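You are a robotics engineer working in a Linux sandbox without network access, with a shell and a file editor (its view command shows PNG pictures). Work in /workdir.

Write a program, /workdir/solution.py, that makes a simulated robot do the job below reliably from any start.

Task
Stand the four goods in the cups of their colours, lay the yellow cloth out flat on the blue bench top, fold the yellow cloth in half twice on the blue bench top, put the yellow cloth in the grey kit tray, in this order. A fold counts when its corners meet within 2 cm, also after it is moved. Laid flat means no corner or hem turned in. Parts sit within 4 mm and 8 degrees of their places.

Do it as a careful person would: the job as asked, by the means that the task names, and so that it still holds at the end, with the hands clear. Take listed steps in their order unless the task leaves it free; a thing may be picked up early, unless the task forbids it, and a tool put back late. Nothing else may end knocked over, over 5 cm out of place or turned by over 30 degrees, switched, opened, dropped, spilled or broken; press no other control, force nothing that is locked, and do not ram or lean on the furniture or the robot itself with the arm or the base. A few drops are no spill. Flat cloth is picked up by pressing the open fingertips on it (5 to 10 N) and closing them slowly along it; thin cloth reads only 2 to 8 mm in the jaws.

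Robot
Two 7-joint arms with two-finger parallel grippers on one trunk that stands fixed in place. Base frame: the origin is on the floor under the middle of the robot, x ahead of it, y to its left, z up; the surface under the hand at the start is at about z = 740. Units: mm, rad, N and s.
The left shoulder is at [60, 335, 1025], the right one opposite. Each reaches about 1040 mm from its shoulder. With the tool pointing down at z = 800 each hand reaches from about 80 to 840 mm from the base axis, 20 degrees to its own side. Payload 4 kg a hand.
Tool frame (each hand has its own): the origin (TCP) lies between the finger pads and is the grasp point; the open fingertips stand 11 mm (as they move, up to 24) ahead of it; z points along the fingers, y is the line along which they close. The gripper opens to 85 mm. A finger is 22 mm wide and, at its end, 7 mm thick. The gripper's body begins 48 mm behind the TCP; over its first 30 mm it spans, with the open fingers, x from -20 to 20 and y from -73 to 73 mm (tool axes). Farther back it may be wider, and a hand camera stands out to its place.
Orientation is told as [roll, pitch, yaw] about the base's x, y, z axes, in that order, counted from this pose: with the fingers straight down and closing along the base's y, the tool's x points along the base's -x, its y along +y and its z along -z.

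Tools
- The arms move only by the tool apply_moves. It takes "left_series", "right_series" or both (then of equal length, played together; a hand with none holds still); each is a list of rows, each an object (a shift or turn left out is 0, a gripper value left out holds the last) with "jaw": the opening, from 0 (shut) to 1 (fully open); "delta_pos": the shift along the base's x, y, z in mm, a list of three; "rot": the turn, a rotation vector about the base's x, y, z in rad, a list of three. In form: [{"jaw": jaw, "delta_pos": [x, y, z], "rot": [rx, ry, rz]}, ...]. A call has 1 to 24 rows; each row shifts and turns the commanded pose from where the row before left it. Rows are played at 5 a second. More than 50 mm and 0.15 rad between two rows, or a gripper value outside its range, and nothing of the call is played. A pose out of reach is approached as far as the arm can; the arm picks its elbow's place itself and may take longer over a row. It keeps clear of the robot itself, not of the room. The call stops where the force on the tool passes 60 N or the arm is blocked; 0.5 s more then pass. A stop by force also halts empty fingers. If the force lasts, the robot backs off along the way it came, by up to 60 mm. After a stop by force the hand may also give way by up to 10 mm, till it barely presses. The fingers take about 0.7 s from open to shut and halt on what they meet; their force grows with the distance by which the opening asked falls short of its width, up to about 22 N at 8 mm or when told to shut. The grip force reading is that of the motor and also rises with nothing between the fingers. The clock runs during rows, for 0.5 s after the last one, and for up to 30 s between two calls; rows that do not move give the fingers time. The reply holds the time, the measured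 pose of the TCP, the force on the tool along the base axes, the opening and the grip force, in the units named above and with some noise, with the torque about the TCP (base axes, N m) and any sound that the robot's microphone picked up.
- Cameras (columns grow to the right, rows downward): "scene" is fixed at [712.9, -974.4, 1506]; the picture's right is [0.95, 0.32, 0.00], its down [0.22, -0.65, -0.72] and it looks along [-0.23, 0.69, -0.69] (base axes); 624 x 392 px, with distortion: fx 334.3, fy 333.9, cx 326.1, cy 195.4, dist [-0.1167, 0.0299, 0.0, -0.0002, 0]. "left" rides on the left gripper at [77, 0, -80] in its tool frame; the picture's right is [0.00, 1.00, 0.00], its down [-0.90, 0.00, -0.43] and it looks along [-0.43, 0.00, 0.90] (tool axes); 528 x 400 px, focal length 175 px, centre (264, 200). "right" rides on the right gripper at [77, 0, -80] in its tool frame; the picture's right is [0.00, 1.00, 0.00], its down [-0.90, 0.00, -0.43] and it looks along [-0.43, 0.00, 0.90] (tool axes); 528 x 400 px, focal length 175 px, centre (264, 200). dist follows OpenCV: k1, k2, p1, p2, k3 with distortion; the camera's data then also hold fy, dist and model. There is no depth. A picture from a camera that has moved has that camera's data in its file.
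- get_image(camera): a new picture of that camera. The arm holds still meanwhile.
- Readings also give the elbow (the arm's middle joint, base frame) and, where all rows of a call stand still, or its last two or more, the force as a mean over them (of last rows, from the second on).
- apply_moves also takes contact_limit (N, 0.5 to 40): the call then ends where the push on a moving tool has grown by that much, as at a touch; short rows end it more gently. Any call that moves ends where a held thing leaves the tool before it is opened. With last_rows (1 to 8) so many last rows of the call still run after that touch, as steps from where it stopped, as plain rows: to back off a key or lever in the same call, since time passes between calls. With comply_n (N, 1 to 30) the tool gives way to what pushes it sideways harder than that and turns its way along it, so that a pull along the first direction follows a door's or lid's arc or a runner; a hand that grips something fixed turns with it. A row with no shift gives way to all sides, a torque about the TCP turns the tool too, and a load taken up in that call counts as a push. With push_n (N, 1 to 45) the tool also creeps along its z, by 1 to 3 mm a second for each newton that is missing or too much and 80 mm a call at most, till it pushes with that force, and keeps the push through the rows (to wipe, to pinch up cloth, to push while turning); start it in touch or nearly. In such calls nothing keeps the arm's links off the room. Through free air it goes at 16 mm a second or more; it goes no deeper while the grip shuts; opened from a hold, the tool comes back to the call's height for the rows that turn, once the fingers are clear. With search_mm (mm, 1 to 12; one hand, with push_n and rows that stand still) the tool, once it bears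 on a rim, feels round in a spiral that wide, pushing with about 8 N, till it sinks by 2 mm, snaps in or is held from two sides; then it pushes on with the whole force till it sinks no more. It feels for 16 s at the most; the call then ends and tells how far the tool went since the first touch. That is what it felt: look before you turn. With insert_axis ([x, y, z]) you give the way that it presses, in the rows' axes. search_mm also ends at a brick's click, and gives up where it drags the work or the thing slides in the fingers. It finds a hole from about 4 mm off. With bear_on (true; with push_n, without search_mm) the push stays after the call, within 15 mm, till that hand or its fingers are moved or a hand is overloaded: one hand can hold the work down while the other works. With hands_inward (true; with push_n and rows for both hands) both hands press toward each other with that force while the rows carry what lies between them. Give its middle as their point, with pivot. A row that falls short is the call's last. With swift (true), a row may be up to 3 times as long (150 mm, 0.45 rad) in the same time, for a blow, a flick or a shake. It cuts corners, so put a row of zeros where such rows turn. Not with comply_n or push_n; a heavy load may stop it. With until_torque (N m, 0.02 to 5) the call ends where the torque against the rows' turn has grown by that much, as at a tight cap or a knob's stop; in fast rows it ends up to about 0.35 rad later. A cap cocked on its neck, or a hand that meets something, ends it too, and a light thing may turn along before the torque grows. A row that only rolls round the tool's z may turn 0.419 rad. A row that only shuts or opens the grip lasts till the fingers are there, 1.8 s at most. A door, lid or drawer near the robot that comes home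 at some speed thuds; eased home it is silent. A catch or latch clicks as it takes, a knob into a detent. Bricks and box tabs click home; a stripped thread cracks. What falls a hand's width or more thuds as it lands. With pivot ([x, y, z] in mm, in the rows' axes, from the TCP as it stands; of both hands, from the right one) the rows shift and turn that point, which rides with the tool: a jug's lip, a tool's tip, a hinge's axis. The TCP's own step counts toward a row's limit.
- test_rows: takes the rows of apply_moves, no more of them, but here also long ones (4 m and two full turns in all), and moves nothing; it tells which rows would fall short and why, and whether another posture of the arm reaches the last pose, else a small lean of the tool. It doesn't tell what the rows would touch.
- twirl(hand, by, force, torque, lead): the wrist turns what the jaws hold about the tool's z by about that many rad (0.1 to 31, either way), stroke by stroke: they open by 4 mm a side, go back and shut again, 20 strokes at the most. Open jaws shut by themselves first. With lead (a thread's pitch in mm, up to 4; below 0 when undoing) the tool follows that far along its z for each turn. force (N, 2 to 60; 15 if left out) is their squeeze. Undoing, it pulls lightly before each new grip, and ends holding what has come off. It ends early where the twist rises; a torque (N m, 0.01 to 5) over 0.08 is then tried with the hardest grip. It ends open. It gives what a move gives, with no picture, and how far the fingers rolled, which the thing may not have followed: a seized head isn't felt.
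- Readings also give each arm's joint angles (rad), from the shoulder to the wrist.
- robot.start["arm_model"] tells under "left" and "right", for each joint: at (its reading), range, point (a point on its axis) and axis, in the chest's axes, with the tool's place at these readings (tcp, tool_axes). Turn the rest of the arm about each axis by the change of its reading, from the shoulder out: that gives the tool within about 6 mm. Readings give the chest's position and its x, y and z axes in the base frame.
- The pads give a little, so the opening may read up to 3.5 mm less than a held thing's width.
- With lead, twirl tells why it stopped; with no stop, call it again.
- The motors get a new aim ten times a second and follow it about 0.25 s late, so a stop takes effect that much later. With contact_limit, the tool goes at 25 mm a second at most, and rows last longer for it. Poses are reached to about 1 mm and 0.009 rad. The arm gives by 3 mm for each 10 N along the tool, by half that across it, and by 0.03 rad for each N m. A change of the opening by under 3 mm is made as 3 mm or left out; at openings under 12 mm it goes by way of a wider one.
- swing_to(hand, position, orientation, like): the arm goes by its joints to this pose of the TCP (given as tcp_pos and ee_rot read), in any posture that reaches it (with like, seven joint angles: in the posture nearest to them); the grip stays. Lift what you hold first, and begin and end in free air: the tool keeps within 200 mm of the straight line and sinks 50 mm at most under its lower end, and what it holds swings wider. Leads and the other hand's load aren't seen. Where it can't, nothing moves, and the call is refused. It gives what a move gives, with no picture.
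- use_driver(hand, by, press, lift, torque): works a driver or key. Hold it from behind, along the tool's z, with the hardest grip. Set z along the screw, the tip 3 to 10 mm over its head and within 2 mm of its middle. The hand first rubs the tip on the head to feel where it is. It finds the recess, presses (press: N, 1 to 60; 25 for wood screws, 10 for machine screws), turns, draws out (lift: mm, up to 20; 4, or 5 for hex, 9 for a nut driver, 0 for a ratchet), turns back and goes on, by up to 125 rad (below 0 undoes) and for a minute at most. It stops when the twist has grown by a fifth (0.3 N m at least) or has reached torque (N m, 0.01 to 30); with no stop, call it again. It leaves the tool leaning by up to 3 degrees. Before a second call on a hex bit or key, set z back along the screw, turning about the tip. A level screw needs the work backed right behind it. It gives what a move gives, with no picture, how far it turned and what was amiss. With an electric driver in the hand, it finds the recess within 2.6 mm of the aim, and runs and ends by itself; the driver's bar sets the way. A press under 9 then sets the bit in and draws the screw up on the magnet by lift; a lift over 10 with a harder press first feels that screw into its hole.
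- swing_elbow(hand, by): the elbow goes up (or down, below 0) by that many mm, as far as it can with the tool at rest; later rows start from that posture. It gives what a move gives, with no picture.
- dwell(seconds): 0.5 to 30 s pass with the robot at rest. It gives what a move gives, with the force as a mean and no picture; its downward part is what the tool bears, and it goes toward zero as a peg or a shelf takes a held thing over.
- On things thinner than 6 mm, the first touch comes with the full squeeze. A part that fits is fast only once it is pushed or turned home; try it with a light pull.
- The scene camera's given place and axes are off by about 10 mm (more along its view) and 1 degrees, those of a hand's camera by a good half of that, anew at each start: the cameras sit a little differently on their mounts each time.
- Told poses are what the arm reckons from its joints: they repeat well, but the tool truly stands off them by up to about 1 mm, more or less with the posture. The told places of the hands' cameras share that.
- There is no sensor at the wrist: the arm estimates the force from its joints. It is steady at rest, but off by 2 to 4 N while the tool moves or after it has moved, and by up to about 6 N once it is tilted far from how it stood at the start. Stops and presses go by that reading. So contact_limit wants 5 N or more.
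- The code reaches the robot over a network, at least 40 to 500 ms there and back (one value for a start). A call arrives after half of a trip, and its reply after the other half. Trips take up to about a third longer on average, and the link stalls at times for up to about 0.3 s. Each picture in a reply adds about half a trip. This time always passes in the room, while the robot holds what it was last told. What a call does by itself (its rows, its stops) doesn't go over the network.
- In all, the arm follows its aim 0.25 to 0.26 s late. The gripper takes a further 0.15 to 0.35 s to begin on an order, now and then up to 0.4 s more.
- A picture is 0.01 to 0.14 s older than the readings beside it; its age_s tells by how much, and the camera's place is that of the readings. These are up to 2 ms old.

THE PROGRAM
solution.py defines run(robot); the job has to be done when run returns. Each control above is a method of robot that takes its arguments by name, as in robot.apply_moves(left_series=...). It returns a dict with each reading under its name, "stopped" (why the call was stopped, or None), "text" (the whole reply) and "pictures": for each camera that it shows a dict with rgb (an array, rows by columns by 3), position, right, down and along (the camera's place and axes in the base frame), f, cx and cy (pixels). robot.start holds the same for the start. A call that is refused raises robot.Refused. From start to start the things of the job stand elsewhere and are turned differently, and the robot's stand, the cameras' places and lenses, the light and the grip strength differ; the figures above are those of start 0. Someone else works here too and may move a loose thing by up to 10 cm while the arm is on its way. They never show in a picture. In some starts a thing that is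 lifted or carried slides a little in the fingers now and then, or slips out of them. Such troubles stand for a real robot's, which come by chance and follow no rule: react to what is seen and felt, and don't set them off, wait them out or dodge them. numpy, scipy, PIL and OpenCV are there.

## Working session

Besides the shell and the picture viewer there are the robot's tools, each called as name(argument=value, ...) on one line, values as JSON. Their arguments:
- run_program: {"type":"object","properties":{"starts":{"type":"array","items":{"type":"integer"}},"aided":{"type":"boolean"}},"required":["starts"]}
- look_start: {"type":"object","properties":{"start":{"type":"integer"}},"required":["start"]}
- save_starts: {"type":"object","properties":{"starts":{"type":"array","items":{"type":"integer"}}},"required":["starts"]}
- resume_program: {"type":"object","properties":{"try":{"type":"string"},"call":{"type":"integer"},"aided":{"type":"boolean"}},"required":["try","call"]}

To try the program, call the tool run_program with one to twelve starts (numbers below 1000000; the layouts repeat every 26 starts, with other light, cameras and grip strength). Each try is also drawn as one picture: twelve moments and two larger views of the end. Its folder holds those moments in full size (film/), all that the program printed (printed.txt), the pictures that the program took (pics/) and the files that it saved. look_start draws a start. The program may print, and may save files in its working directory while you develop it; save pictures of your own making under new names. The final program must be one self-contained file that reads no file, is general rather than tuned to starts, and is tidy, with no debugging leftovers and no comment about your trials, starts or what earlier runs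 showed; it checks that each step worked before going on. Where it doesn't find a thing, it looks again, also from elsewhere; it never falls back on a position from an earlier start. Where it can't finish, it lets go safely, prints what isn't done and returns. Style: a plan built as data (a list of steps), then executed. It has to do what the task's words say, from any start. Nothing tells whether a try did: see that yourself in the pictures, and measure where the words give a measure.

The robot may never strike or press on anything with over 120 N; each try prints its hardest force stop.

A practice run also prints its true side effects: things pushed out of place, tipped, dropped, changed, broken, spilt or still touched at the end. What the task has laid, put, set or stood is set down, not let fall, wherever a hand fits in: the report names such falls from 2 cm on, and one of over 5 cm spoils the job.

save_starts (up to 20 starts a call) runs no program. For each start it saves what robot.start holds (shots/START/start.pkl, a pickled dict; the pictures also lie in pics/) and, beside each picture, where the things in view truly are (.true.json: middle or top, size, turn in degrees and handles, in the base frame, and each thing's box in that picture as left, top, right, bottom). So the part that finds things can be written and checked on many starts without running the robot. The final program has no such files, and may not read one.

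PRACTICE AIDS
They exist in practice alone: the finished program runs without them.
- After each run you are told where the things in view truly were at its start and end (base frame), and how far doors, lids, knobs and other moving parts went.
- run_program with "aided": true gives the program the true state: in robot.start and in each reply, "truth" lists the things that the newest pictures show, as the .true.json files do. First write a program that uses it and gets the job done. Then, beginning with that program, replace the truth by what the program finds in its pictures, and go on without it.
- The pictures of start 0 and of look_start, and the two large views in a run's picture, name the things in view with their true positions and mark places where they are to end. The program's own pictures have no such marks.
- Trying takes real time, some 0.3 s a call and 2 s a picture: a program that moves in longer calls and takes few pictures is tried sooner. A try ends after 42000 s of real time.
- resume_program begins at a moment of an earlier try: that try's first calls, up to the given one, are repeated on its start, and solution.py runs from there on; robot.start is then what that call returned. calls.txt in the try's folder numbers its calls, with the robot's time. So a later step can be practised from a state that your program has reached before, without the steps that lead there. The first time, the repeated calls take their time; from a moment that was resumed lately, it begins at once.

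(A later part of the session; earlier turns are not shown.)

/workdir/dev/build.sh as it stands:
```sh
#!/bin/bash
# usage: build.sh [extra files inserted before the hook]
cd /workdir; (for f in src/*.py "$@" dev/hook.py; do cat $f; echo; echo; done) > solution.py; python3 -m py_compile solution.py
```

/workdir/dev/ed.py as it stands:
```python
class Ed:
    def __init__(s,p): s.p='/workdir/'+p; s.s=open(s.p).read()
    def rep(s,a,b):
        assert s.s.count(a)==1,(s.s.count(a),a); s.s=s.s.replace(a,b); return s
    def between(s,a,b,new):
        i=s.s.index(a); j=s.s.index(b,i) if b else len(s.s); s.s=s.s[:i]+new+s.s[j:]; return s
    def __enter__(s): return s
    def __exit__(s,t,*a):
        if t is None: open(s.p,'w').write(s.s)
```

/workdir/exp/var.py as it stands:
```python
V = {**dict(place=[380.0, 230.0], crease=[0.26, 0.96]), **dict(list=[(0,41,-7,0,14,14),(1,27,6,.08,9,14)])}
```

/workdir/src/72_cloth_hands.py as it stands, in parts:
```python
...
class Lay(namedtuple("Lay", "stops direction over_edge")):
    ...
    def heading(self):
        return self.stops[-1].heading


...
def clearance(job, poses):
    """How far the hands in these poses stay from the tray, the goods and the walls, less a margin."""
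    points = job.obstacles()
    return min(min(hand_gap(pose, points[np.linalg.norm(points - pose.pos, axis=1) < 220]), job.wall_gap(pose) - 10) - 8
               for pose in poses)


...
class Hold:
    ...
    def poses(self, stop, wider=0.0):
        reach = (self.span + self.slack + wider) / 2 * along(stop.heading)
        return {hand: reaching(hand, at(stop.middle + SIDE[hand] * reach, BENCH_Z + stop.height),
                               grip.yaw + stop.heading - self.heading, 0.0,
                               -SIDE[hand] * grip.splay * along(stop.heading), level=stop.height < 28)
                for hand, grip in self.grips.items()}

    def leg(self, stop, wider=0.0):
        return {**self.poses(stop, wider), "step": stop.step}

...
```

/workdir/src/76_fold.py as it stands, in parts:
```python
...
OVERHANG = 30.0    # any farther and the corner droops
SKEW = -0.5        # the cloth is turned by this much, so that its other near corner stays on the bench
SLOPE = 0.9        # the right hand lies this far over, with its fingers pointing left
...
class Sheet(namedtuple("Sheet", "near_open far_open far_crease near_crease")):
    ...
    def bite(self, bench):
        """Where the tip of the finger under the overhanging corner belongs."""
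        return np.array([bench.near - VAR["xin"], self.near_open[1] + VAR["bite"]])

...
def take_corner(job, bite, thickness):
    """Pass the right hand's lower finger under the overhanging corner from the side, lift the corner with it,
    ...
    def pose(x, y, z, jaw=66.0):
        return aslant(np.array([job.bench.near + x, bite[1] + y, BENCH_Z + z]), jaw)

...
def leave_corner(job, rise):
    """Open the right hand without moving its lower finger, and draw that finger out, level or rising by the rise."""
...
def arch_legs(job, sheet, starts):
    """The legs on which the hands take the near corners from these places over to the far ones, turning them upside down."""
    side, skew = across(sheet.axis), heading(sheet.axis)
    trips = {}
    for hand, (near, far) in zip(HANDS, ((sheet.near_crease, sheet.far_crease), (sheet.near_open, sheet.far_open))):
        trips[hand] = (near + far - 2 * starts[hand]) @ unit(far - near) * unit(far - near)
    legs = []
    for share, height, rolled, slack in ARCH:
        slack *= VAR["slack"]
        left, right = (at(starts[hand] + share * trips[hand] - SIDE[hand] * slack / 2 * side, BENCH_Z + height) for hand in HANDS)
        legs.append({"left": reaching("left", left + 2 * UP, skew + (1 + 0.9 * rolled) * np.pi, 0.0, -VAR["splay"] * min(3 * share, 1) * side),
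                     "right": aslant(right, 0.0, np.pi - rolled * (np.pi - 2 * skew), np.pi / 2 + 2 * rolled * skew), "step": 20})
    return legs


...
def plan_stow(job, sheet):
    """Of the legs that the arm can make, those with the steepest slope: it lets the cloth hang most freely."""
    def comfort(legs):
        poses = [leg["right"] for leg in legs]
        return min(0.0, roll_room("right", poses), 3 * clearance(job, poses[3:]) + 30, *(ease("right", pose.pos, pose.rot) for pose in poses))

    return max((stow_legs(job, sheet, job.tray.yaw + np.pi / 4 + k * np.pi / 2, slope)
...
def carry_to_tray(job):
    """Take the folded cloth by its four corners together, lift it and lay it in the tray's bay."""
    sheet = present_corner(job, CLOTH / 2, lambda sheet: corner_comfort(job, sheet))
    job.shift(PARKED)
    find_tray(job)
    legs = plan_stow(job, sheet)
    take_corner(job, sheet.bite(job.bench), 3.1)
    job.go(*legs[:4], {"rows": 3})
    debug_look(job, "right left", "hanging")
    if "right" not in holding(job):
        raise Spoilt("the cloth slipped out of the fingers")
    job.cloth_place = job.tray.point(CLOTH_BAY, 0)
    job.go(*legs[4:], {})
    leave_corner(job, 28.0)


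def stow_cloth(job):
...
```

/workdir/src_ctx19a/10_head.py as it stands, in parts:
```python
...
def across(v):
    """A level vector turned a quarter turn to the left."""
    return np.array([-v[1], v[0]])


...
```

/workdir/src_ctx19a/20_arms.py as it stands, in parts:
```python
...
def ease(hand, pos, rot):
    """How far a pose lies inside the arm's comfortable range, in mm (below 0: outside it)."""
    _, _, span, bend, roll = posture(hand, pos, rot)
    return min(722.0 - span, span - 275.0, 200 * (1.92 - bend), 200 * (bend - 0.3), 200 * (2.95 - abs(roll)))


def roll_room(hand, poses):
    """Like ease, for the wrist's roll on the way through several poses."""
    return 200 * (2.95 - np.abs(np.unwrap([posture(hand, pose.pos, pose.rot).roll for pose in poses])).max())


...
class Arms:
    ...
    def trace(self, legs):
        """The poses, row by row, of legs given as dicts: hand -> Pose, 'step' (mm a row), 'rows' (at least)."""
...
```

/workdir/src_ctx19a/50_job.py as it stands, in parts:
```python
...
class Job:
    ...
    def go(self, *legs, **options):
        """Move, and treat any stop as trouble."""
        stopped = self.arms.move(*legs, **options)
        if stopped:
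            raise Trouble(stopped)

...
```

```bash
cd /workdir && cat src/73_smooth.py src/74_spread.py src/90_plan.py; cat exp/dbg.py
```

```text
# ---------------------------------------------------------------- smoothing the cloth with the fingertips

# By how much a corner falls short of a right angle's tip, at most, if it lies flat, and if only its tip stands up.
SHARP, UPRIGHT = 5.0, 8.5


def stroke_poses(hand, way, yaw):
    """Poses of one orientation with the shut fingertips just above the places along a way."""
    rot = max((reaching(hand, at(xy, BENCH_Z), yaw) for xy in way), key=slant).rot
    return [Pose(at(xy, BENCH_Z + 5) - rot[:, 2] * fingertip(0.0), rot, 0.0) for xy in way]


def stroke_options(job, hand, way):
    """The hand's poses along a way at its three best yaws, as (comfort, poses)."""
    options = []
    for twist in np.arange(8) * np.pi / 4:
        poses = stroke_poses(hand, way, heading(way[-1] - way[0]) + twist)
        comfort = min(30.0, 3 * clearance(job, poses), *(ease(hand, pose.pos, pose.rot) for pose in poses))
        options.append((comfort - 6 * abs(np.cos(twist)) - 25 * slant(poses[0]) - 100 * (comfort < 0), poses))
    return sorted(options, key=lambda option: -option[0])[:3]


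def plan_strokes(job, ways):
    """Share two ways out to the hands and turn each hand as suits it best. Returns the comfort and the poses."""
    options = []
    for order in itertools.permutations(ways):
        choices = [stroke_options(job, hand, way) for hand, way in zip(HANDS, order)]
        for (first, left), (second, right) in itertools.product(*choices):
            pairs = [dict(zip(HANDS, poses)) for poses in zip(left, right)]
            gap = min(map(arm_gap, pairs + [hovering(pairs[0]), hovering(pairs[-1])]))
            options.append((first + second + min(gap, 20) - 100 * (gap < 0), {"left": left, "right": right}))
    return max(options, key=lambda option: option[0])


def start_stroke(job, way, push):
    """Touch the cloth at the start of a way with the shut fingertips of the hand that suits it best. Returns that hand
    and its poses along the way at the height of the touch."""
    comfort, hand, poses = max(((comfort - 20 * arm_cost, hand, poses) for arm_cost, hand in enumerate(HANDS)
                                for comfort, poses in stroke_options(job, hand, way)), key=lambda option: option[0])
    if comfort < -50:
        return None, []
    debug_stroke({hand: poses}, push)
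    approach(job, {hand: poses[0]})
    job.go({hand: Pose(), "rows": 3}, push_n=push)
    return hand, [pose._replace(pos=pose.pos + job.arms.pos(hand) - poses[0].pos) for pose in poses]


def end_stroke(job, poses):
    job.go({**{hand: Pose(job.arms.pos(hand) + 40 * UP) for hand in poses}, "step": 20}, hovering(poses))
    look_at_cloth(job)


def tug(job, k):
    """Press a fingertip on the very tip of the cloth's corner k and draw it outward, which opens a pleat behind it."""
    outline = job.cloth
    outward = unit(outline.frame[k] - outline.middle)
    tip = outline.points[np.argmax(outline.points @ outward)]
    hand, poses = start_stroke(job, [tip - 2 * outward, outline.frame[k] + 14 * outward], 4.0)
    if hand:
        job.go({hand: poses[1], "step": 8}, push_n=4.0)
        end_stroke(job, {hand: poses[1]})


def brush(job, k):
    """Sweep a fingertip outward just above the cloth's corner k, which turns a flap on top of it out,
    and press that flat."""
    corner, gap = job.cloth.frame[k], job.cloth.corner_gaps[k]
    hand, poses = start_stroke(job, [corner + depth * unit(job.cloth.middle - corner) for depth in (2 * gap + 28, 12, 2)], 3.0)
    if hand:
        start, end, tip = (Pose(pose.pos + 3 * UP) for pose in poses)
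        job.go({hand: start}, {hand: end, "step": 8})
        job.go({hand: tip, "rows": 4}, push_n=5.0)
        end_stroke(job, {hand: poses[2]})


def corner_spot(outline, k, depth):
    """The place nearest to the frame's corner k that lies this deep inside the outline."""
    corner = outline.frame[k % 4]
    grid = corner + np.stack(np.meshgrid(*[np.arange(-120.0, 121, 3)] * 2), -1).reshape(-1, 2)
    for xy in grid[np.argsort(np.linalg.norm(grid - corner, axis=1))]:
        if outline.depth(xy) >= depth:
            return xy
    return outline.middle


def plan_tow(job, outline, k):
    """Poses for both hands that draw the cloth away by the corners of side k, or None if there is no room for it."""
    first, second = (corner_spot(outline, k + j, 15.0) for j in (0, 1))
    edge = unit(second - first)
    outward = -across(edge)
    wider = np.clip((CLOTH - 35 - norm(second - first)) / 2, 0, 10) * edge
    for distance in (90.0, 65.0, 40.0):
        if cloth_room(job, outline.frame[[k, (k + 1) % 4]] + distance * outward).min() > -12:
            comfort, poses = plan_strokes(job, [[xy, xy + distance / 2 * outward + side * wider, xy + distance * outward + side * wider]
                                               for xy, side in ((first, -1), (second, 1))])
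            if comfort > -50:
                return poses
    return None


def tow(job, k):
    """Press the shut fingertips on the corners of side k and draw the cloth along, which straightens all that trails."""
    arms, poses = job.arms, plan_tow(job, job.cloth, k)
    if not poses:
        return
    debug_stroke(poses)
    approach(job, {hand: path[0] for hand, path in poses.items()})
    job.go({**{hand: Pose() for hand in HANDS}, "rows": 3}, push_n=4.5)
    shifts = {hand: arms.pos(hand) - path[0].pos for hand, path in poses.items()}
    job.go(*({**{hand: Pose(path[k].pos + shifts[hand]) for hand, path in poses.items()}, "step": 12} for k in (1, 2)), push_n=4.5)
    job.cloth_place = job.cloth.middle + (poses["left"][-1].pos - poses["left"][0].pos)[:2]
    end_stroke(job, {hand: path[-1] for hand, path in poses.items()})


def is_square(outline):
    """Whether the outline is the cloth's whole square, with no hem turned in."""
    debug("square?", outline.spread, outline.sides, outline.corner_gaps, outline.raggedness)
    return outline.spread > 0.97 and outline.sides.min() > CLOTH - 11 and outline.raggedness < 5 + 0.7 * outline.corner_gaps.max()


def shortfall(job, k):
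    """By how much the cloth's corner k is blunt; unless it plainly is, look at it closely."""
    if job.cloth.corner_gaps[k] > 14:
        return job.cloth.corner_gaps[k]
    xy = np.minimum(job.cloth.frame[k], [job.bench.far - 100, job.bench.left - 170])
    job.shift(with_parked({"left": overhead(xy, 240)}))
    gap = bluntness(job.look("left"), job.cloth, k)
    debug_corner(job, k, gap)
    return gap


def open_corner(job, way):
    """Work on the corner that lies in a direction until it is sharp. Returns by how much it stays blunt."""
    for remedy in (tug, brush, tug, None):
        k = job.cloth.corner_toward(way)
        gap = shortfall(job, k)
        if not remedy or not SHARP < gap < 36:
            return gap
        remedy(job, k)


def smooth_cloth(job, direction, tolerance):
    """Tow the cloth against the direction of its lay, to the sides and forward while that may help, and open its
    corners. Returns the directions of the corners that stay turned in, or None if it needs another lay anyway."""
    for _ in range(2):
        for way, least in zip((-direction, across(direction), -across(direction), direction), (0.72, 0.85, 0.88, 0.9)):
            if is_square(job.cloth) or job.cloth.spread < least:
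                break
            k = job.cloth.side_toward(way)
            if job.cloth.corner_gaps[[k, (k + 1) % 4]].max() < 26:
                tow(job, k)
        if job.cloth.spread < 0.91 or job.cloth.corner_gaps.max() > 36:
            return None
        blunt = [way for way in job.cloth.frame - job.cloth.middle if open_corner(job, way) > tolerance]
        if blunt or is_square(job.cloth):
            return blunt
    return None
# ---------------------------------------------------------------- spreading the cloth

# One lift and lay: by a "tip" alone, by the two ends of the "length", or by the corners of an "edge";
# a "turn" is a lift by two opposite sides after which the cloth is laid the other side up.
Lift = namedtuple("Lift", "kind hold lay")


def tip_grip(outline, index, opening=48.0):
    """A grip that closes across a tip of the outline."""
    tip = outline.points[index]
    flanks = outline.points[(index + np.r_[-22:-8, 9:23]) % len(outline.points)]
    inward = unit(flanks.mean(0) - tip)
    return Grip(tip + 26 * inward, heading(inward), opening)


def flank_grip(outline, index, partner, opening):
    """A grip on the edge beside a tip, on the side that lies farther from the line to the partner tip."""
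    points = outline.points
    flanks = [points[(index + way * np.array([26, 36, 46])) % len(points)][::way] for way in (1, -1)]
    axis = unit(points[partner] - points[index])
    before, place, after = max(flanks, key=lambda flank: abs(cross(axis, flank[1] - points[index])))
    inward = across(unit(after - before))
    return Grip(place + 12 * inward, heading(inward), opening)


def corner_grip(outline, index, partner, opening):
    """A grip at a corner that closes along the edge toward the partner corner, with the inner finger at rest."""
    if outline.angles(50.0)[index] < 1.2:
        return tip_grip(outline, index)
    corner = outline.points[index]
    edge = unit(outline.points[partner] - corner)
    inward = across(edge) * np.sign(cross(edge, outline.middle - corner))
    xy = corner + edge * (opening / 2 + 5) + 11 * inward
    for _ in range(20):
        inner, outer = (outline.depth(xy + side * opening / 2 * edge) for side in (1, -1))
        if inner < 8:
            xy = xy + 1.5 * inward
        elif outer < 4:
            xy = xy + 1.5 * edge
    return Grip(xy, heading(inward), opening, opening / 2 * edge)


def edge_pairs(outline, last):
    """Pairs of corners, as (cost, first, second), ordered by how much they look like the ends of one of the
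    cloth's own edges. What trailed in the last lay hung lowest, so it is a true corner."""
    points, angles = outline.points, outline.angles(30.0)
    ahead = points @ last.lay.direction if last else np.zeros(len(points))
    ahead = (ahead - ahead.min()) / (200 if outline.spread > 0.92 else 15)
    pairs = []
    for first, second in itertools.permutations(outline.corners, 2):
        chord = points[second] - points[first]
        offsets = cross(outline.between(first, second) - points[first], unit(chord))
        if 210 < norm(chord) < 345 and offsets.max() < 70:
            cost = max(CLOTH - 5 - norm(chord), 3 * (norm(chord) - CLOTH - 8), 0) / 25
            cost += offsets.max() / 12 - offsets.min() / 25 + ahead[[first, second]].min()
            bluntness = np.maximum(np.abs(angles[[first, second]] - np.pi / 2) - 0.2, 0).sum()
            pairs.append((cost + bluntness * (2 if outline.spread > 0.6 else 1), first, second))
    return sorted(pairs)


def has_side_hem(outline, line):
    """Whether nearly flat cloth is narrower along a line than across it. Such a hem stays turned in while the cloth
    hangs from that line, so the cloth is laid askew, for the hands to reach one of its long edges next."""
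    sides = np.roll(outline.sides, -outline.side_toward(across(line)))
    return outline.spread > 0.88 and sides[::2].max() < sides[1::2].min() - 15


def lift_by_two(job, kind, grips):
    """The lift by two grips, laid sideways on, or None if the arms cannot make it."""
    def lays_for(hold):
        body = cross(along(hold.heading), job.cloth.middle - hold.middle)
        signs = [np.sign(body) * (1 if kind == "turn" else -1)] if abs(body) > 40 else [1, -1]
        length = 230.0 if kind == "turn" else 295 * min(1.0, 295 / hold.span)
        width, angles, drags = max(hold.span, CLOTH), [0, 0.3, -0.3], []
        if kind == "edge" and has_side_hem(job.cloth, along(hold.heading)):
            angles = [0.75, -0.75, 0.5, -0.5]
        elif kind == "edge" and job.cloth.spread > 0.8 and -1 in signs:
            drags = plan_drags(job, width, 305.0, (60, 35))
        return drags + plan_landings(job, np.pi / 2 + np.array(angles), hold.span, width, length, [460, 400, 340], signs)

    hold, lay, comfort = best_hold(job, grips, lays_for)
    debug("comfort", comfort)
    return Lift(kind, hold, lay) if comfort > 0 and hold.span > 165 else None


def side_grips(outline, k, share, inset, opening):
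    """Grips that close along side k, at a share of its length, and along the opposite side, straight across."""
    return [Grip(point + inset * inward, heading(inward), opening)
            for point, inward in (outline.side_point(k, share), outline.side_point((k + 2) % 4, 1 - share))]


def lift_to_turn(job, way, opening):
    """The lift that turns the cloth over. It leaves a wide flap with the corner that lies in this direction on top."""
    k = job.cloth.corner_toward(way)
    options = sorted([(k, 0.22), ((k - 1) % 4, 0.78)], key=lambda side: abs(job.cloth.side_point(*side)[1][0]))
    return next(filter(None, (lift_by_two(job, "turn", side_grips(job.cloth, *side, 12.0, opening)) for side in options)), None)


def lift_by_edge(job, last, limit, opening):
    outline = job.cloth
    for cost, first, second in edge_pairs(outline, last)[:4]:
        debug("pair", cost, outline.points[first].round(), outline.points[second].round())
        grips = [corner_grip(outline, first, second, opening), corner_grip(outline, second, first, opening)]
        lift = cost < limit and lift_by_two(job, "edge", grips)
        if lift:
            lift.hold.slack = np.clip(CLOTH - 8 - norm(outline.points[first] - outline.points[second]), 0, 14)
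            return lift
    return None


def lift_by_length(job, last, opening):
    """One grip is taken beside the blunter end, so that the two free corners do not come to lie on each other."""
    outline, points = job.cloth, job.cloth.points
    distances = np.linalg.norm(points[:, None] - points, axis=2)
    ends = np.unravel_index(distances.argmax(), distances.shape)
    if distances.max() < 290:
        return None
    if last.kind == "tip":
        sharp, blunt = sorted(ends, key=lambda end: -points[end] @ last.lay.direction)
    else:
        sharp, blunt = sorted(ends, key=lambda end: outline.angles(60.0)[end])
    second = flank_grip(outline, blunt, sharp, opening) if distances.max() > 350 else tip_grip(outline, blunt)
    return lift_by_two(job, "length", [tip_grip(outline, sharp), second])


def lift_by_tip(job, last, opening, skip):
    """The lift by the tip that trailed last, else by another one, else by a place within the outline,
    leaving out so many that have failed."""
    outline = job.cloth
    merits = np.linalg.norm(outline.points - outline.middle, axis=1) - 12 * outline.angles(24.0)
    if last:
        merits -= outline.points @ last.lay.direction
    tips = sorted({*outline.corners, merits.argmax()}, key=lambda index: -merits[index])
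    grips = [tip_grip(outline, index, opening) for index in tips[:4]]
    grips += [Grip((point + outline.middle) / 2, yaw, opening)
              for point in [outline.middle, *outline.points[tips[:4]]] for yaw in job.tray.yaw + np.array([0, np.pi / 2])]
    lays = plan_landings(job, [0.0, -0.5], 0.0, 220, 410.0, [490, 450, 410], [1])
    holds = (best_hold(job, [grip], lambda _: lays) for grip in grips if outline.depth(grip.xy) > 0)
    lifts = list(itertools.islice((Lift("tip", hold, lay) for hold, lay, comfort in holds if comfort > -5), skip + 1))
    if not lifts:
        raise Trouble("the cloth lies out of reach")
    return lifts[skip % len(lifts)]


def next_lift(job, history, misses, blunt):
    """Choose how to lift the cloth next. Hung from one tip, it shows a true corner; hung by its length, a second
    one next to it; hung by these two, it opens. A narrow grip takes the top layer alone but may miss."""
    spread, last, kinds = job.cloth.spread, (history or [None])[-1], [lift.kind for lift in history]
    opening = (44.0 if spread > 0.85 else 40.0 if spread > 0.56 else 36.0) + 5 * min(misses, 4)
    lift = blunt and lift_to_turn(job, blunt[0], opening)
    patience = 9 if spread > 0.8 else 6
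    if spread > 0.56 and kinds[-patience:] != ["edge"] * patience or kinds[-1:] == ["length"]:
        lift = lift or lift_by_edge(job, last, 9.0, opening)
    elif kinds[-1:] != ["edge"]:
        lift = lift_by_edge(job, last, 1.2, opening)
    # Where the first rounds have not opened the cloth, it is hung from two tips in turn.
    second_tip = kinds.count("tip") > 2 and kinds[-1] == "tip" != kinds[-2]
    if not lift and kinds[-1:] != ["length"] and "tip" in kinds[-3:] and not second_tip:
        lift = lift_by_length(job, last, opening)
    return lift or lift_by_tip(job, last, (40.0 if kinds.count("tip") > 1 else 48.0) + 6 * min(misses, 5), misses // 2)


def spread_cloth(job):
    """Lift and lay the cloth, each time by better corners, and smooth it until it lies flat and ready to fold."""
    history, misses = [], 0
    for _ in range(40):
        try:
            look_at_cloth(job)
            last = history[-1] if history else None
            turns, blunt = [lift.kind for lift in history].count("turn"), None
            if not last or last.kind != "turn":
                blunt = smooth_cloth(job, last.lay.direction if last else along(0.0), UPRIGHT + 4 * (turns > 3))
            if blunt == [] and plan_first_fold(job):
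                return
            lift = next_lift(job, history, misses, blunt)
            debug_hold(lift.hold, lift.lay, lift.kind)
            if not pinch(job, lift.hold):
                misses += 1
                continue
            hang_and_lay(job, lift.hold, lift.lay)
            open_hands(job, {hand: SIDE[hand] * norm(grip.draw) * along(lift.lay.heading)
                             for hand, grip in lift.hold.grips.items()}, 56.0)
            history, misses = history + [lift], 0
            job.cloth_place = lift.lay.end - (205 if lift.kind == "tip" else 140) * lift.lay.direction
        except Trouble as trouble:
            note(f"The cloth needs another try: {trouble}.")
            free_hands(job)
            history, misses = [], misses + 1
            if misses > 7:
                break
    raise Trouble("the cloth does not lie flat")
# ---------------------------------------------------------------- the plan

def stand_clear(job):
    """Check that the goods still stand in their cups, and take the hands away."""
    check_cups(job)
    if len(job.seated) < len(GOODS):
        stand_goods(job)
    job.shift(PARKED)


def leave_cloth(job):
    free_hands(job)
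    look_at_cloth(job)


# After trouble in a step, the hands let go by its release and it is tried again; if the cloth is spoilt,
# the plan goes on so many steps back.
Step = namedtuple("Step", "title action release back tries")

PLAN = [
    Step("find the bench and the tray", get_bearings, Job.unwind, back=0, tries=2),
    Step("stand the four goods in their cups", stand_goods, free_carrier, back=0, tries=3),
    Step("lay the cloth out flat", spread_cloth, free_hands, back=0, tries=2),
    Step("fold the cloth in half", fold_once, leave_cloth, back=1, tries=7),
    Step("fold the cloth in half again", fold_again, leave_cloth, back=2, tries=6),
    Step("put the cloth in the tray", stow_cloth, leave_cloth, back=3, tries=5),
    Step("check the tray and stand clear", stand_clear, free_carrier, back=0, tries=2),
]


def run(robot):
    job, index, failures = Job(robot), 0, [0] * len(PLAN)
    while index < len(PLAN):
        step = PLAN[index]
        try:
            step.action(job)
            note(f"Done: {step.title}.")
            index += 1
        except Trouble as trouble:
            note(f"Could not {step.title}: {trouble}.")
            with contextlib.suppress(Trouble):
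                step.release(job)
            failures[index] += 1
            if failures[index] == step.tries:
                with contextlib.suppress(Trouble):
                    job.shift(PARKED)
                note("Not done: " + "; ".join(step.title for step in PLAN[index:]) + ".")
                return
            index -= step.back if isinstance(trouble, Spoilt) else 0
# ======== dev helpers for the cloth stage
import os
_LIMIT = 1600
VAR = dict(slide=6.0, bitel=41.0, gap=-7.0, tiltl=0.0, inset=16.0, xin=4.0, bite=19.0, slack=1.0, splay=0.45, flop=25.0, pics=True)
def truth(job):
    for e in _LOG[::-1]:
        for t in e[1].get('truth') or []:
            if 'own_corners' in t: return t
def debug_tell(job, label, outline=None):
    t = truth(job)
    if not t: note(label, 'call', len(_LOG) - 1); return
    c = np.array(t['own_corners'])
    d = [norm(c[k] - c[(k + 1) % 4]) for k in range(4)] + [norm(c[0] - c[2]), norm(c[1] - c[3])]
    note(label, 'call', len(_LOG) - 1, c.astype(int).tolist(), np.round(d).astype(int).tolist(), 'open', t['lies_open'], 'top', t['top_z'], 'err %.0f/%.0f' % (max(d), max(norm((a - b)[:2]) for a in c for b in c)))
def debug_look(job, hands, label):
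    t = truth(job); a = job.arms
    if t:
        c = np.array(t['own_corners']); c = c[np.argsort(c[:, 2])]
        note('res', label, 'call', len(_LOG), 'rel', (c - a.tip('right')).round().astype(int).tolist(), 'jaws', a.opening('right'), a.opening('left'), 'tip', a.tip('right').round(), 'F', a.force('right').round())
    if VAR['pics']:
        for h in hands.split(): job.look(h)
def debug_corner(job, k, gap):
    note('corner', len(_LOG) - 1, k, gap)
def debug_hold(hold, lay, kind='fold'):
    note('hold', len(_LOG) - 1, {h: [*np.round(g.xy, 1).tolist(), round(float(g.yaw), 2), g.opening] for h, g in hold.grips.items()}, 'span', hold.span, 'lay', lay.end, lay.direction, round(norm(lay.end - lay.stops[0].middle)), kind, 'slack', hold.slack, 'drag' if lay.over_edge else 'land')
def debug_stroke(poses, push=0):
    note('stroke', [[(p.pos + p.rot[:, 2] * fingertip(0.0))[:2].round().astype(int).tolist() for p in path] for path in poses.values()], 'comfort', 0, [round(slant(p[0]), 2) for p in poses.values()])
def soft_goods(job):
    try: stand_goods(job)
    except Trouble as t: note('goods failed', t); free_carrier(job)
PLAN[1] = PLAN[1]._replace(action=soft_goods)
```

```bash
cd /workdir && dev/build.sh exp/dbg.py; time python3 dev/mock2.py 2>&1 | cut -c1-420; cat exp/g2.py; cat dev/vk.sh
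```

```text
216 544  taken {'rlow': -33} sw2  y0 259 lean 0.28  down {'rj5': -72} sw0   down {'rj5': -70} sw0   F {'rj5': -102, 'rj4': -5} sw2  [slope 1.10 way -0.45 ease 16 roll 294 clear -1]  taken {'rlow': -33} sw2   hanging {'rq6': -141} sw2   down {'rq6': -139, 'rj7': -149} sw2   S {'rj7': -263, 'rq6': -115, 'rj5': -20} sw7 
216 544  taken {'rlow': -33} sw0  y0 199 lean 0.24  down {'rj5': -56} sw1   down {'rj5': -55} sw0   F {'rj5': -83, 'rj4': -5} sw2  [slope 0.85 way -2.13 ease 20 roll 314 clear 0]  taken {'rlow': -33} sw1   hanging  sw1   down  sw0   S  sw0 
266 494  taken {'rlow': -33} sw0  y0 159 lean 0.12  down {'rj5': -38} sw1   down {'rj5': -38} sw0   F {'rj5': -60, 'rj4': 0} sw2  [slope 0.85 way -2.13 ease 16 roll 332 clear 0]  taken {'rlow': -33} sw3   hanging  sw1   down  sw0   S  sw0 
266 544  taken {'rlow': -33} sw0  y0 159 lean 0.12  down {'rj5': -38} sw1   down {'rj5': -38} sw0   F {'rj5': -60, 'rj4': 0} sw2  [slope 0.85 way -2.13 ease 3 roll 327 clear 0]  taken {'rlow': -33} sw3   hanging  sw0   down  sw0   S  sw0 
316 494  taken {'rlow': -33} sw0  y0 99 lean 0.04  down {'rj5': -8} sw2   down {'rj5': -8} sw0   F {'rj5': -14, 'rj4': 6} sw1  [slope 0.85 way 1.01 ease 1 roll 133 clear -1]  taken {'rlow': -33} sw2   hanging {'rq2': 15} sw0   down  sw0   S {'rj7': -40} sw1 
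316 544  taken {'rlow': -33} sw0  y0 99 lean 0.04  down {'rj5': -8} sw2   down {'rj5': -8} sw0   F {'rj5': -14, 'rj4': 6} sw1  [slope 0.60 way 1.01 ease 32 roll 143 clear -1]  taken {'rlow': -33} sw2   hanging {'rq2': 2} sw0   down {'rq2': 5} sw1   S {'rj7': -33} sw0 
316 644  taken {'rlow': -33} sw2  y0 149 lean 0.04  down {'rj5': -24} sw2   down {'rj5': -24} sw0   F {'rj5': -38, 'rj4': 5} sw1  [slope 0.60 way 1.01 ease 34 roll 160 clear -1]  taken {'rlow': -33} sw2   hanging {'rq2': 6} sw0   down {'rq2': 9} sw0   S {'rj7': -49} sw1 
366 494  taken {'rlow': -33} sw2  y0 0 lean 0.00  down  sw2   down  sw0   F {'rj4': 11} sw0  [slope 1.10 way 1.01 ease 13 roll 102 clear -1]  taken {'rlow': -33} sw2   hanging  sw0   down  sw0   S {'rj7': -46} sw2 
366 544  taken {'rlow': -33} sw2  y0 49 lean 0.00  down {'rj5': 13} sw2   down  sw0   F {'rj4': 11} sw0  [slope 0.85 way 1.01 ease 23 roll 107 clear -1]  taken {'rlow': -33} sw2   hanging  sw0   down  sw0   S {'rj7': -45} sw2 
366 594  taken {'rlow': -33} sw2  y0 99 lean 0.00  down {'rj5': 3} sw2   down {'rj5': 3} sw0   F {'rj5': 3, 'rj4': 11} sw0  [slope 1.10 way -0.56 ease 14 roll 290 clear -1]  taken {'rlow': -33} sw2   hanging {'rq6': 5, 'rj7': -198} sw2   down {'rj7': -459} sw0   S {'rj7': -456} sw2 
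416 494  taken {'rlow': -33} sw3  y0 0 lean 0.00  down  sw0   down  sw0   F {'rj4': 11} sw1  [slope 1.10 way 1.01 ease 54 roll 72 clear -1]  taken {'rlow': -33} sw2   hanging  sw0   down  sw0   S {'rj7': -35} sw1 
416 544  taken {'rlow': -33} sw2  y0 49 lean 0.00  down {'rj5': 14} sw2   down  sw0   F {'rj4': 12} sw0  [slope 1.10 way 1.01 ease 32 roll 74 clear -1]  taken {'rlow': -33} sw2   hanging  sw0   down  sw0   S {'rj7': -42} sw2 
416 644  taken {'rlow': -33} sw2  y0 149 lean 0.00  down {'rj5': 1} sw2   down {'rj5': 1} sw0   F {'rj5': 0, 'rj4': 12} sw0  [slope 1.10 way 1.01 ease 11 roll 73 clear -1]  taken {'rlow': -33} sw2   hanging  sw0   down  sw0   S {'rj7': -42} sw2 
VAR.update(V)
_EXTRA = dict(cloth_place=np.array(V['place']), missed_folds=0, crease=np.array(V['crease']), load=None, upset=set(), overhang=False)
def experiment(job):
    look_at_cloth(job); job.crease = job.cloth.side_point(job.cloth.side_toward(-job.crease))[1]
    if V['fold']: fold_again(job)
    stow_cloth(job)
PLAN[:] = [Step('exp', experiment, free_hands, 0, 1)]
#!/bin/bash
cd /workdir; echo "V = {**dict(place=[380.0, 230.0], crease=[0.26, 0.96]), **dict($1)}" > exp/var.py; dev/build.sh exp/dbg.py exp/state.py exp/var.py ${2:-exp/k1.py}
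real	0m38.147s
user	0m38.139s
sys	0m0.120s
```

```bash
cd /workdir && cat > /tmp/e.py <<'E'
import sys; sys.path.insert(0,'dev')
from ed import Ed
with Ed('src/76_fold.py') as e:
    e.rep('SKEW = -0.5 ','SKEW = -0.38')
    e.rep('''    side, skew = across(sheet.axis), heading(sheet.axis)
    trips = {}''','''    side, skew = across(sheet.axis), heading(sheet.axis)
    veer, trips = max(2 * skew, -0.6), {}''')
    e.rep('np.pi - rolled * (np.pi - 2 * skew), np.pi / 2 + 2 * rolled * skew)','np.pi - rolled * (np.pi - veer), np.pi / 2 + rolled * veer)')
    e.rep('''        poses = [leg["right"] for leg in legs]
        return min(0.0, roll_room("right", poses), 3 * clearance(job, poses[3:]) + 30, *(ease("right", pose.pos, pose.rot) for pose in poses))
''','''        poses = job.arms.trace(legs)["right"][2::2]
        return min(0.0, roll_room("right", poses), 3 * clearance(job, [leg["right"] for leg in legs[3:]]) + 30,
                   *(ease("right", pose.pos, pose.rot) for pose in poses))
''')
    e.rep('''    legs = plan_stow(job, sheet)
    take_corner(job, sheet.bite(job.bench), 3.1)
''','''    take_corner(job, sheet.bite(job.bench), 3.1)
    legs = plan_stow(job, sheet)
''')
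E
python3 /tmp/e.py; dev/build.sh exp/dbg.py; time python3 dev/mock2.py 2>&1 | sed "s/taken {'rlow': -33}/tk/g" | cut -c1-420
```

```text
216 544  tk sw2  y0 259 lean 0.32  down {'rj5': 5} sw4   down  sw0   F  sw0   tk sw2  [slope 1.10 way 2.83 ease 7 roll 161 clear 0]  hanging  sw1   down  sw0   S  sw2 
216 544  tk sw0  y0 199 lean 0.28  down  sw2   down  sw0   F  sw1   tk sw2  [slope 1.10 way -1.99 ease 9 roll 321 clear 0]  hanging  sw1   down  sw0   S  sw0 
266 494  tk sw0  y0 159 lean 0.12  down  sw1   down  sw0   F  sw2   tk sw2  [slope 0.85 way -1.99 ease 38 roll 338 clear 0]  hanging  sw1   down  sw0   S  sw0 
266 544  tk sw0  y0 159 lean 0.12  down  sw2   down  sw0   F  sw1   tk sw1  [slope 0.85 way -1.99 ease 24 roll 335 clear 0]  hanging  sw1   down  sw0   S  sw0 
316 494  tk sw0  y0 99 lean 0.04  down  sw2   down  sw0   F  sw0   tk sw2  [slope 1.10 way 1.15 ease 12 roll 130 clear 0]  hanging  sw1   down  sw0   S {'rj7': -41} sw1 
316 544  tk sw0  y0 99 lean 0.04  down  sw2   down  sw0   F  sw0   tk sw2  [slope 0.85 way 1.15 ease 9 roll 135 clear 0]  hanging  sw1   down  sw1   S {'rj7': -48} sw2 
316 644  tk sw2  y0 139 lean 0.08  down  sw2   down  sw0   F  sw1   tk sw2  [slope 0.60 way 1.15 ease 55 roll 144 clear 0]  hanging {'rq2': 10} sw0   down {'rq2': 13} sw0   S {'rj7': -49} sw1 
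366 494  tk sw2  y0 0 lean 0.00  down  sw1   down  sw0   F  sw1   tk sw3  [slope 1.10 way 1.15 ease 50 roll 103 clear 0]  hanging  sw0   down  sw0   S {'rj7': -37} sw1 
366 544  tk sw3  y0 39 lean 0.00  down  sw0   down  sw0   F {'rq6': 4} sw1   tk sw3  [slope 1.10 way 1.15 ease 25 roll 105 clear 0]  hanging  sw0   down  sw0   S {'rj7': -37} sw1 
366 594  tk sw2  y0 89 lean 0.00  down  sw2   down  sw0   F  sw0   tk sw2  [slope 1.10 way 1.15 ease 7 roll 106 clear 0]  hanging  sw0   down  sw0   S {'rj7': -46} sw2 
416 494  tk sw2  y0 0 lean 0.00  down  sw1   down  sw0   F  sw0   tk sw1  [slope 1.10 way 1.15 ease 76 roll 76 clear 0]  hanging  sw0   down  sw0   S {'rj7': -35} sw1 
416 544  tk sw2  y0 39 lean 0.00  down  sw1   down  sw0   F  sw0   tk sw1  [slope 1.10 way 1.15 ease 70 roll 76 clear 0]  hanging  sw0   down  sw0   S {'rj7': -44} sw2 
416 644  tk sw2  y0 139 lean 0.00  down  sw2   down  sw0   F  sw0   tk sw2  [slope 1.10 way 1.15 ease 45 roll 71 clear 0]  hanging  sw0   down  sw0   S {'rj7': -43} sw2 
real	0m37.550s
user	0m37.631s
sys	0m0.087s
```

```bash
cd /workdir && cat > /tmp/e.py <<'E'
import sys; sys.path.insert(0,'dev')
from ed import Ed
with Ed('src/76_fold.py') as e:
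    e.rep('''    leave_corner(job, 28.0)
''','''    leave_corner(job, 28.0)
    job.go({"right": legs[3]["right"]._replace(jaw=None)})
''')
E
python3 /tmp/e.py; dev/build.sh exp/dbg.py; time python3 dev/mock2.py 2>&1 | sed "s/taken {'rlow': -33}/tk/g" | cut -c1-420 | awk '{print $1,$2,substr($0,index($0,"[slope"))}'
```

```text
216 544 [slope 1.10 way 2.83 ease 7 roll 161 clear 0]  hanging  sw1   down  sw0   S  sw2 
216 544 [slope 1.10 way -1.99 ease 9 roll 321 clear 0]  hanging  sw1   down  sw0   S  sw0 
266 494 [slope 0.85 way -1.99 ease 38 roll 338 clear 0]  hanging  sw1   down  sw0   S  sw0 
266 544 [slope 0.85 way -1.99 ease 24 roll 335 clear 0]  hanging  sw1   down  sw0   S  sw0 
316 494 [slope 1.10 way 1.15 ease 12 roll 130 clear 0]  hanging  sw1   down  sw0   S  sw2 
316 544 [slope 0.85 way 1.15 ease 9 roll 135 clear 0]  hanging  sw1   down  sw1   S  sw0 
316 644 [slope 0.60 way 1.15 ease 55 roll 144 clear 0]  hanging {'rq2': 10} sw0   down {'rq2': 13} sw0   S {'rq2': 10} sw0 
366 494 [slope 1.10 way 1.15 ease 50 roll 103 clear 0]  hanging  sw0   down  sw0   S  sw2 
366 544 [slope 1.10 way 1.15 ease 25 roll 105 clear 0]  hanging  sw0   down  sw0   S  sw2 
366 594 [slope 1.10 way 1.15 ease 7 roll 106 clear 0]  hanging  sw0   down  sw0   S  sw0 
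416 494 [slope 1.10 way 1.15 ease 76 roll 76 clear 0]  hanging  sw0   down  sw0   S  sw2 
416 544 [slope 1.10 way 1.15 ease 70 roll 76 clear 0]  hanging  sw0   down  sw0   S  sw0 
416 644 [slope 1.10 way 1.15 ease 45 roll 71 clear 0]  hanging  sw0   down  sw0   S  sw0 
real	0m37.262s
user	0m37.272s
sys	0m0.127s
```

```bash
cd /workdir && dev/vk.sh "fold=True" exp/g2.py && cat exp/var.py && head -c 600 exp/state.py && tail -5 solution.py
```

```text
V = {**dict(place=[380.0, 230.0], crease=[0.26, 0.96]), **dict(fold=True)}
_STATES = [{'run': '079_start127', 'cams': {'left': {'mount': [0.5451999999999887, -35.90158, -105.06048], 'fix': [-1.0064377442814976, -2.6308268743380325, 1.8424270716580522, -0.004156680626166729, -0.0063337147992694725, -0.0017996120266412692, -0.00045961159051142916], 'gain': [1.0602409839630127, 1.0943396091461182, 1.1007752418518066]}, 'right': {'mount': [-0.13472, -34.78468, -104.40583999999993], 'fix': [1.816799747620208, 2.281162373501556, 5.3603739308918525, 0.0034770685892008104, -0.004514874913825913, -0.0038443154619348247, 0.004985315629440675], 'gain': [0.9670329689979553, 0.95        _pk.dump(_LOG, open('log.pkl', 'wb'))
        j = _JOBS[0]
        _pk.dump(dict(cams={h: vars(c) for h, c in j.cameras.items()}, bench=tuple(j.bench), tray=tuple(j.tray)), open('job.pkl', 'wb'))
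```

resume_program(try="079_start127", call=420, aided=true)

```text
start 127: the program ran to its end; ended at 975 s after 55 calls; force stops 0; side effects: none; picture: runs/083_start127/film.png
truly, at the start (base frame, mm): teal spray bottle middle [598.0, -187.0, 794.0], turned 101.0 degrees; orange keyboard brush middle [448.0, 2.0, 779.0], turned -44.0 degrees; red air blower middle [463.0, -69.0, 796.0], turned 69.0 degrees; purple swab tube middle [518.0, 19.0, 786.0], turned -38.0 degrees; yellow cloth middle [469.0, 121.0, 763.0], its own corners [[434.0, 86.0, 741.0], [513.0, 37.0, 741.0], [440.0, 61.0, 777.0], [493.0, 231.0, 741.0]], 21% lying open; blue bench top top [505.0, -5.0, 740.0], turned -90.0 degrees; grey kit tray top [379.0, -295.0, 744.0], turned -90.0 degrees; grey kit tray middle [415.0, -295.0, 755.0], turned -90.0 degrees
truly, at the end (base frame, mm): teal spray bottle middle [521.0, -216.0, 798.0], turned 100.0 degrees; orange keyboard brush middle [521.0, -264.0, 783.0], turned 3.0 degrees; red air blower middle [522.0, -319.0, 800.0], turned 49.0 degrees; purple swab tube middle [521.0, -377.0, 790.0], turned -81.0 degrees; yellow cloth middle [448.0, 196.0, 746.0], its own corners [[467.0, 94.0, 752.0], [509.0, 113.0, 741.0], [509.0, 112.0, 743.0], [451.0, 97.0, 752.0]], 27% lying open; blue bench top top [505.0, -5.0, 740.0], turned -90.0 degrees; grey kit tray top [379.0, -295.0, 744.0], turned -90.0 degrees; grey kit tray middle [415.0, -295.0, 755.0], turned -90.0 degrees; red scrap tray middle [485.0, -770.0, 754.0], turned -90.0 degrees
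```

```bash
cd /workdir && cut -c1-250 runs/083_start127/dbg.txt; cat dev/show.py | head -30; cat dev/t_cl.py
```

```text
## state of 079_start127 [0]
1 t884.3 mv4  l[386, 216, 1080] w85.3 F[0, 0, 2] e323 r[459, -450, 950] w84.8 F[0, 0, 1] e-360 
2 get_image {'camera': 'left'}
3 t885.6 mv3  l[390, 219, 1120] w85.3 F[0, 0, 0] e323 r[460, -449, 951] w84.8 F[-1, 0, 1] e-360 
4 get_image {'camera': 'left'}
5 t886.8 mv3  l[395, 219, 1160] w85.3 F[0, 0, 0] e323 r[461, -450, 950] w84.8 F[0, 0, 2] e-360 
6 get_image {'camera': 'left'}
## seen call 6 [[191, 204, 738], [498, 134, 741], [498, 133, 743], [196, 202, 741]] [315, 2, 310, 6, 315, 310] open 0.48 top 764.00 err 315/315
    size? 0.47 [-13.76   0.7   -1.86   1.08] [6.69 4.79 0.97 8.35] 6.93
    present -0.14 [-3.76 -1.26] -5.80 [ 0. -0.]
7 t891.4 mv17  l[457, 246, 907] w76.4 F[0, -1, 1] e278 r[257, 232, 906] w76.0 F[1, 0, 1] e-57 
8 t893.1 mv6  l[456, 216, 762] w76.0 F[0, 0, 2] e237 r[258, 262, 761] w76.0 F[0, 1, 3] e-1 
9 t894.9 mv6 {'push_n': 6.0} l[457, 216, 756] w76.4 F[0, 0, 4] e236 r[259, 262, 757] w76.0 F[0, 1, 5] e0 
    slide from [array([456.98, 215.51, 742.  ]), array([258.82, 262.37, 742.77])] [385.5  214.71]
10 t896.5 mv5 {'push_n': 6.0} l[480, 174, 756] w77.1 F[-3, 3, 4] e217 r[292, 256, 756] w76.9 F[-4, 0, 6] e-2 
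11 t897.5 mv2  l[480, 174, 814] w76.4 F[1, 0, 0] e228 r[292, 256, 814] w76.0 F[-1, 0, -1] e-18 
12 t902.0 mv19  l[381, 203, 1079] w85.3 F[1, 0, 0] e323 r[460, -450, 950] w84.8 F[0, 0, 2] e-368 
13 get_image {'camera': 'left'}
## turned call 13 [[215, 211, 746], [504, 87, 741], [505, 86, 743], [219, 208, 746]] [315, 2, 311, 5, 316, 310] open 0.49 top 764.00 err 316/316
    size? 0.48 [-12.57   0.4    0.8    2.47] [7.92 4.   0.59 6.74] 6.92
    present 0.04 [-25.79  -8.  ] -5.80 [ 0. -0.]
14 t906.1 mv17  l[600, 371, 1150] w85.3 F[0, -1, 1] e345 r[368, 224, 906] w76.0 F[0, 0, 2] e-56 
15 t907.9 mv6  r[369, 222, 762] w76.0 F[-1, 1, 3] e-28 
16 t909.6 mv6 {'push_n': 6.0} r[369, 222, 756] w76.0 F[0, 1, 5] e-27 
    slide from [array([368.55, 222.12, 741.97])] [355.6  206.64]
17 t911.0 mv4 {'push_n': 6.0} r[340, 214, 756] w76.4 F[3, 1, 6] e-28 
18 t912.0 mv2  r[339, 214, 814] w76.0 F[-1, 1, 0] e-46 
19 t916.4 mv18  l[373, 183, 1080] w85.3 F[1, 1, 1] e322 r[461, -451, 950] w84.8 F[-2, 1, 2] e-369 
20 get_image {'camera': 'left'}
21 t917.6 mv3  l[378, 186, 1119] w85.3 F[0, 0, 0] e321 r[460, -449, 950] w84.8 F[-1, 0, 2] e-367 
22 get_image {'camera': 'left'}
## turned call 22 [[186, 204, 737], [478, 80, 741], [478, 79, 743], [191, 201, 739]] [317, 2, 312, 6, 318, 311] open 0.49 top 764.00 err 318/318
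    size? 0.48 [-12.64   0.66  -1.6    2.23] [6.95 5.06 1.02 6.83] 7.72
    present 0.04 [ 1.23 -0.91] -5.80 [ 0. -0.]
23 t920.0 mv8  l[258, 313, 914] w33.6 F[0, 0, 2] e323 r[460, -450, 950] w84.8 F[-2, 0, 2] e-369 
24 t921.7 mv6  l[260, 313, 772] w33.6 F[0, 0, 2] e289 
25 t924.9 mv13  r[456, -194, 918] w65.9 F[0, -1, -1] e-418 
26 t928.4 mv13  r[192, 168, 919] w65.9 F[2, 1, 0] e-178 
27 t931.8 mv14  r[195, 223, 769] w65.9 F[-1, 0, -2] e-23 
28 t935.0 mv13  r[211, 202, 766] w2.8 F[-1, 0, 2] e-30 
## res taken call 29 rel [[267, -141, -10], [267, -142, -8], [7, -17, 13], [11, -20, 17]] jaws 2.80 33.60 tip [211. 221. 751.] F [-1.  0.  2.]
29 get_image {'camera': 'right'}
30 t935.8 mv1  l[258, 313, 769] w33.6 F[0, 1, 1] e287 
31 t938.3 mv6 {'push_n': 14.0} l[250, 299, 767] w6.9 F[0, 2, 13] e274 
    pinched [6.9] [743]
32 t941.4 mv12  l[331, 266, 861] w5.6 F[0, -2, 0] e374 r[296, 172, 857] w2.8 F[0, 0, 0] e-144 
33 t942.3 swing_elbow {'hand': 'right', 'by': 200.0} r[296, 172, 857] w2.8 F[0, 0, 0] e-144  right hand out of reach, approached as far as the arm can: row 1
34 t945.3 mv8  l[420, 224, 861] w4.1 F[0, 0, 1] e328 r[383, 134, 857] w2.4 F[0, 1, 2] e-174 
35 t946.2 swing_elbow {'hand': 'right', 'by': 200.0} r[383, 134, 857] w2.4 F[0, 1, 2] e-174  right hand out of reach, approached as far as the arm can: row 1
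36 t948.4 mv8  l[492, 195, 790] w4.1 F[-1, -1, 2] e273 r[450, 104, 786] w2.4 F[0, 1, 0] e-143 
37 t949.2 swing_elbow {'hand': 'right', 'by': 200.0} r[449, 104, 787] w2.4 F[0, 1, 0] e-143  right hand out of reach, approached as far as the arm can: row 1
38 t950.4 mv3  l[505, 190, 773] w4.1 F[1, -1, 4] e268 r[462, 97, 769] w2.4 F[0, 0, 1] e-149 
## res down call 39 rel [[4, -32, -13], [3, -34, -11], [-12, -12, 13], [-26, -8, 14]] jaws 2.40 4.10 tip [473. 112. 754.] F [0. 0. 1.]
39 get_image {'camera': 'left'}
40 t951.8 mv4  l[511, 204, 770] w36.8 F[0, -3, 3] e275 
41 t953.0 mv3  l[522, 230, 770] w36.8 F[-1, -3, 3] e289 
42 t954.0 mv2  l[526, 238, 863] w36.0 F[1, -2, 1] e291 
## res down call 43 rel [[36, 1, -12], [36, 0, -10], [-26, -10, 12], [-12, -12, 14]] jaws 2.40 36.00 tip [473. 112. 753.] F [ 0. -0.  1.]
43 get_image {'camera': 'right'}
44 t955.4 mv1  r[464, 101, 774] w16.4 F[1, 0, 0] e-149 
45 t956.2 swing_elbow {'hand': 'right', 'by': 200.0} r[464, 101, 774] w16.4 F[1, 0, 0] e-149  right hand out of reach, approached as far as the arm can: row 1
46 t957.4 mv3  r[464, 101, 774] w16.4 F[1, -1, 0] e-149 
47 t958.5 mv3  r[448, 75, 777] w16.4 F[2, 2, 0] e-157 
48 t960.3 mv2  r[445, 73, 863] w16.4 F[2, -1, 0] e-189 
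49 t961.0 mv1  r[445, 72, 904] w16.4 F[2, 0, -2] e-218 
50 t963.6 mv9  r[468, -330, 904] w16.4 F[2, 1, 0] e-455 
51 t967.7 mv17  l[459, 208, 996] w85.3 F[0, 0, 0] e298 r[465, -392, 928] w84.8 F[1, 2, 1] e-406 
52 t971.5 mv16  l[397, 179, 1079] w85.3 F[0, 0, 0] e313 r[461, -450, 950] w84.8 F[-1, 2, 1] e-418 
53 get_image {'camera': 'left'}
## folded call 53 [[467, 94, 752], [509, 113, 741], [509, 112, 743], [451, 97, 752]] [47, 2, 61, 16, 47, 61] open 0.27 top 771.00 err 61/60
    size? 0.27 [-4.91  7.68 17.1  28.34] [ 4.4  34.03  1.38  2.86] 26.25
## Could not exp: the folds are uneven.
54 t973.4 mv3  l[397, 179, 1079] w45.2 F[0, 0, 0] e313 r[460, -450, 950] w44.8 F[-1, 2, 1] e-418 
55 t975.3 mv7  l[469, 360, 949] w85.3 F[0, 0, 0] e333 r[460, -450, 951] w84.8 F[0, 2, 0] e-416 
## Not done: exp.
wall 196 cpu 2
# usage: show.py run cols scale i1 i2 ...  (call numbers of get_image)
import sys; sys.path.insert(0,'/workdir/dev'); from lib import *
ims=[]
cols,sc=int(sys.argv[1]),float(sys.argv[2])
for a in sys.argv[3:]:
    if '_' in a: L,cams,V=load(a); run=a; continue
    for v in V:
        if v.i==int(a):
            im=bgr(v); cv2.putText(im,f'{run} #{v.i} {v.hand}',(4,14),0,0.5,(255,255,255),1); ims.append(im)
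tile(ims,cols,sc=sc)
# usage: t_cl.py cols RUN call... : enlarged crops round the fingertips
import sys; sys.path.insert(0,'/workdir/dev'); from lib import *
ims=[]
for a in sys.argv[2:]:
    if '_' in a: L,cams,V=load(a); run=a; continue
    for v in V:
        if v.i==int(a):
            im=cv2.resize(bgr(v)[170:320,184:344],None,fx=3,fy=3,interpolation=cv2.INTER_CUBIC)
            im=(255*(im/255)**0.75).astype('uint8')
            cv2.putText(im,f'{run} #{v.i} w{v.state[v.hand+"_gripper_width"]}',(4,14),0,0.5,(255,255,255),1); ims.append(im)
tile(ims,int(sys.argv[1]))
```

```bash
cd /workdir && python3 dev/show.py 3 0.9 083_start127 22 29 39 43 53
```

```text
(no output)
```

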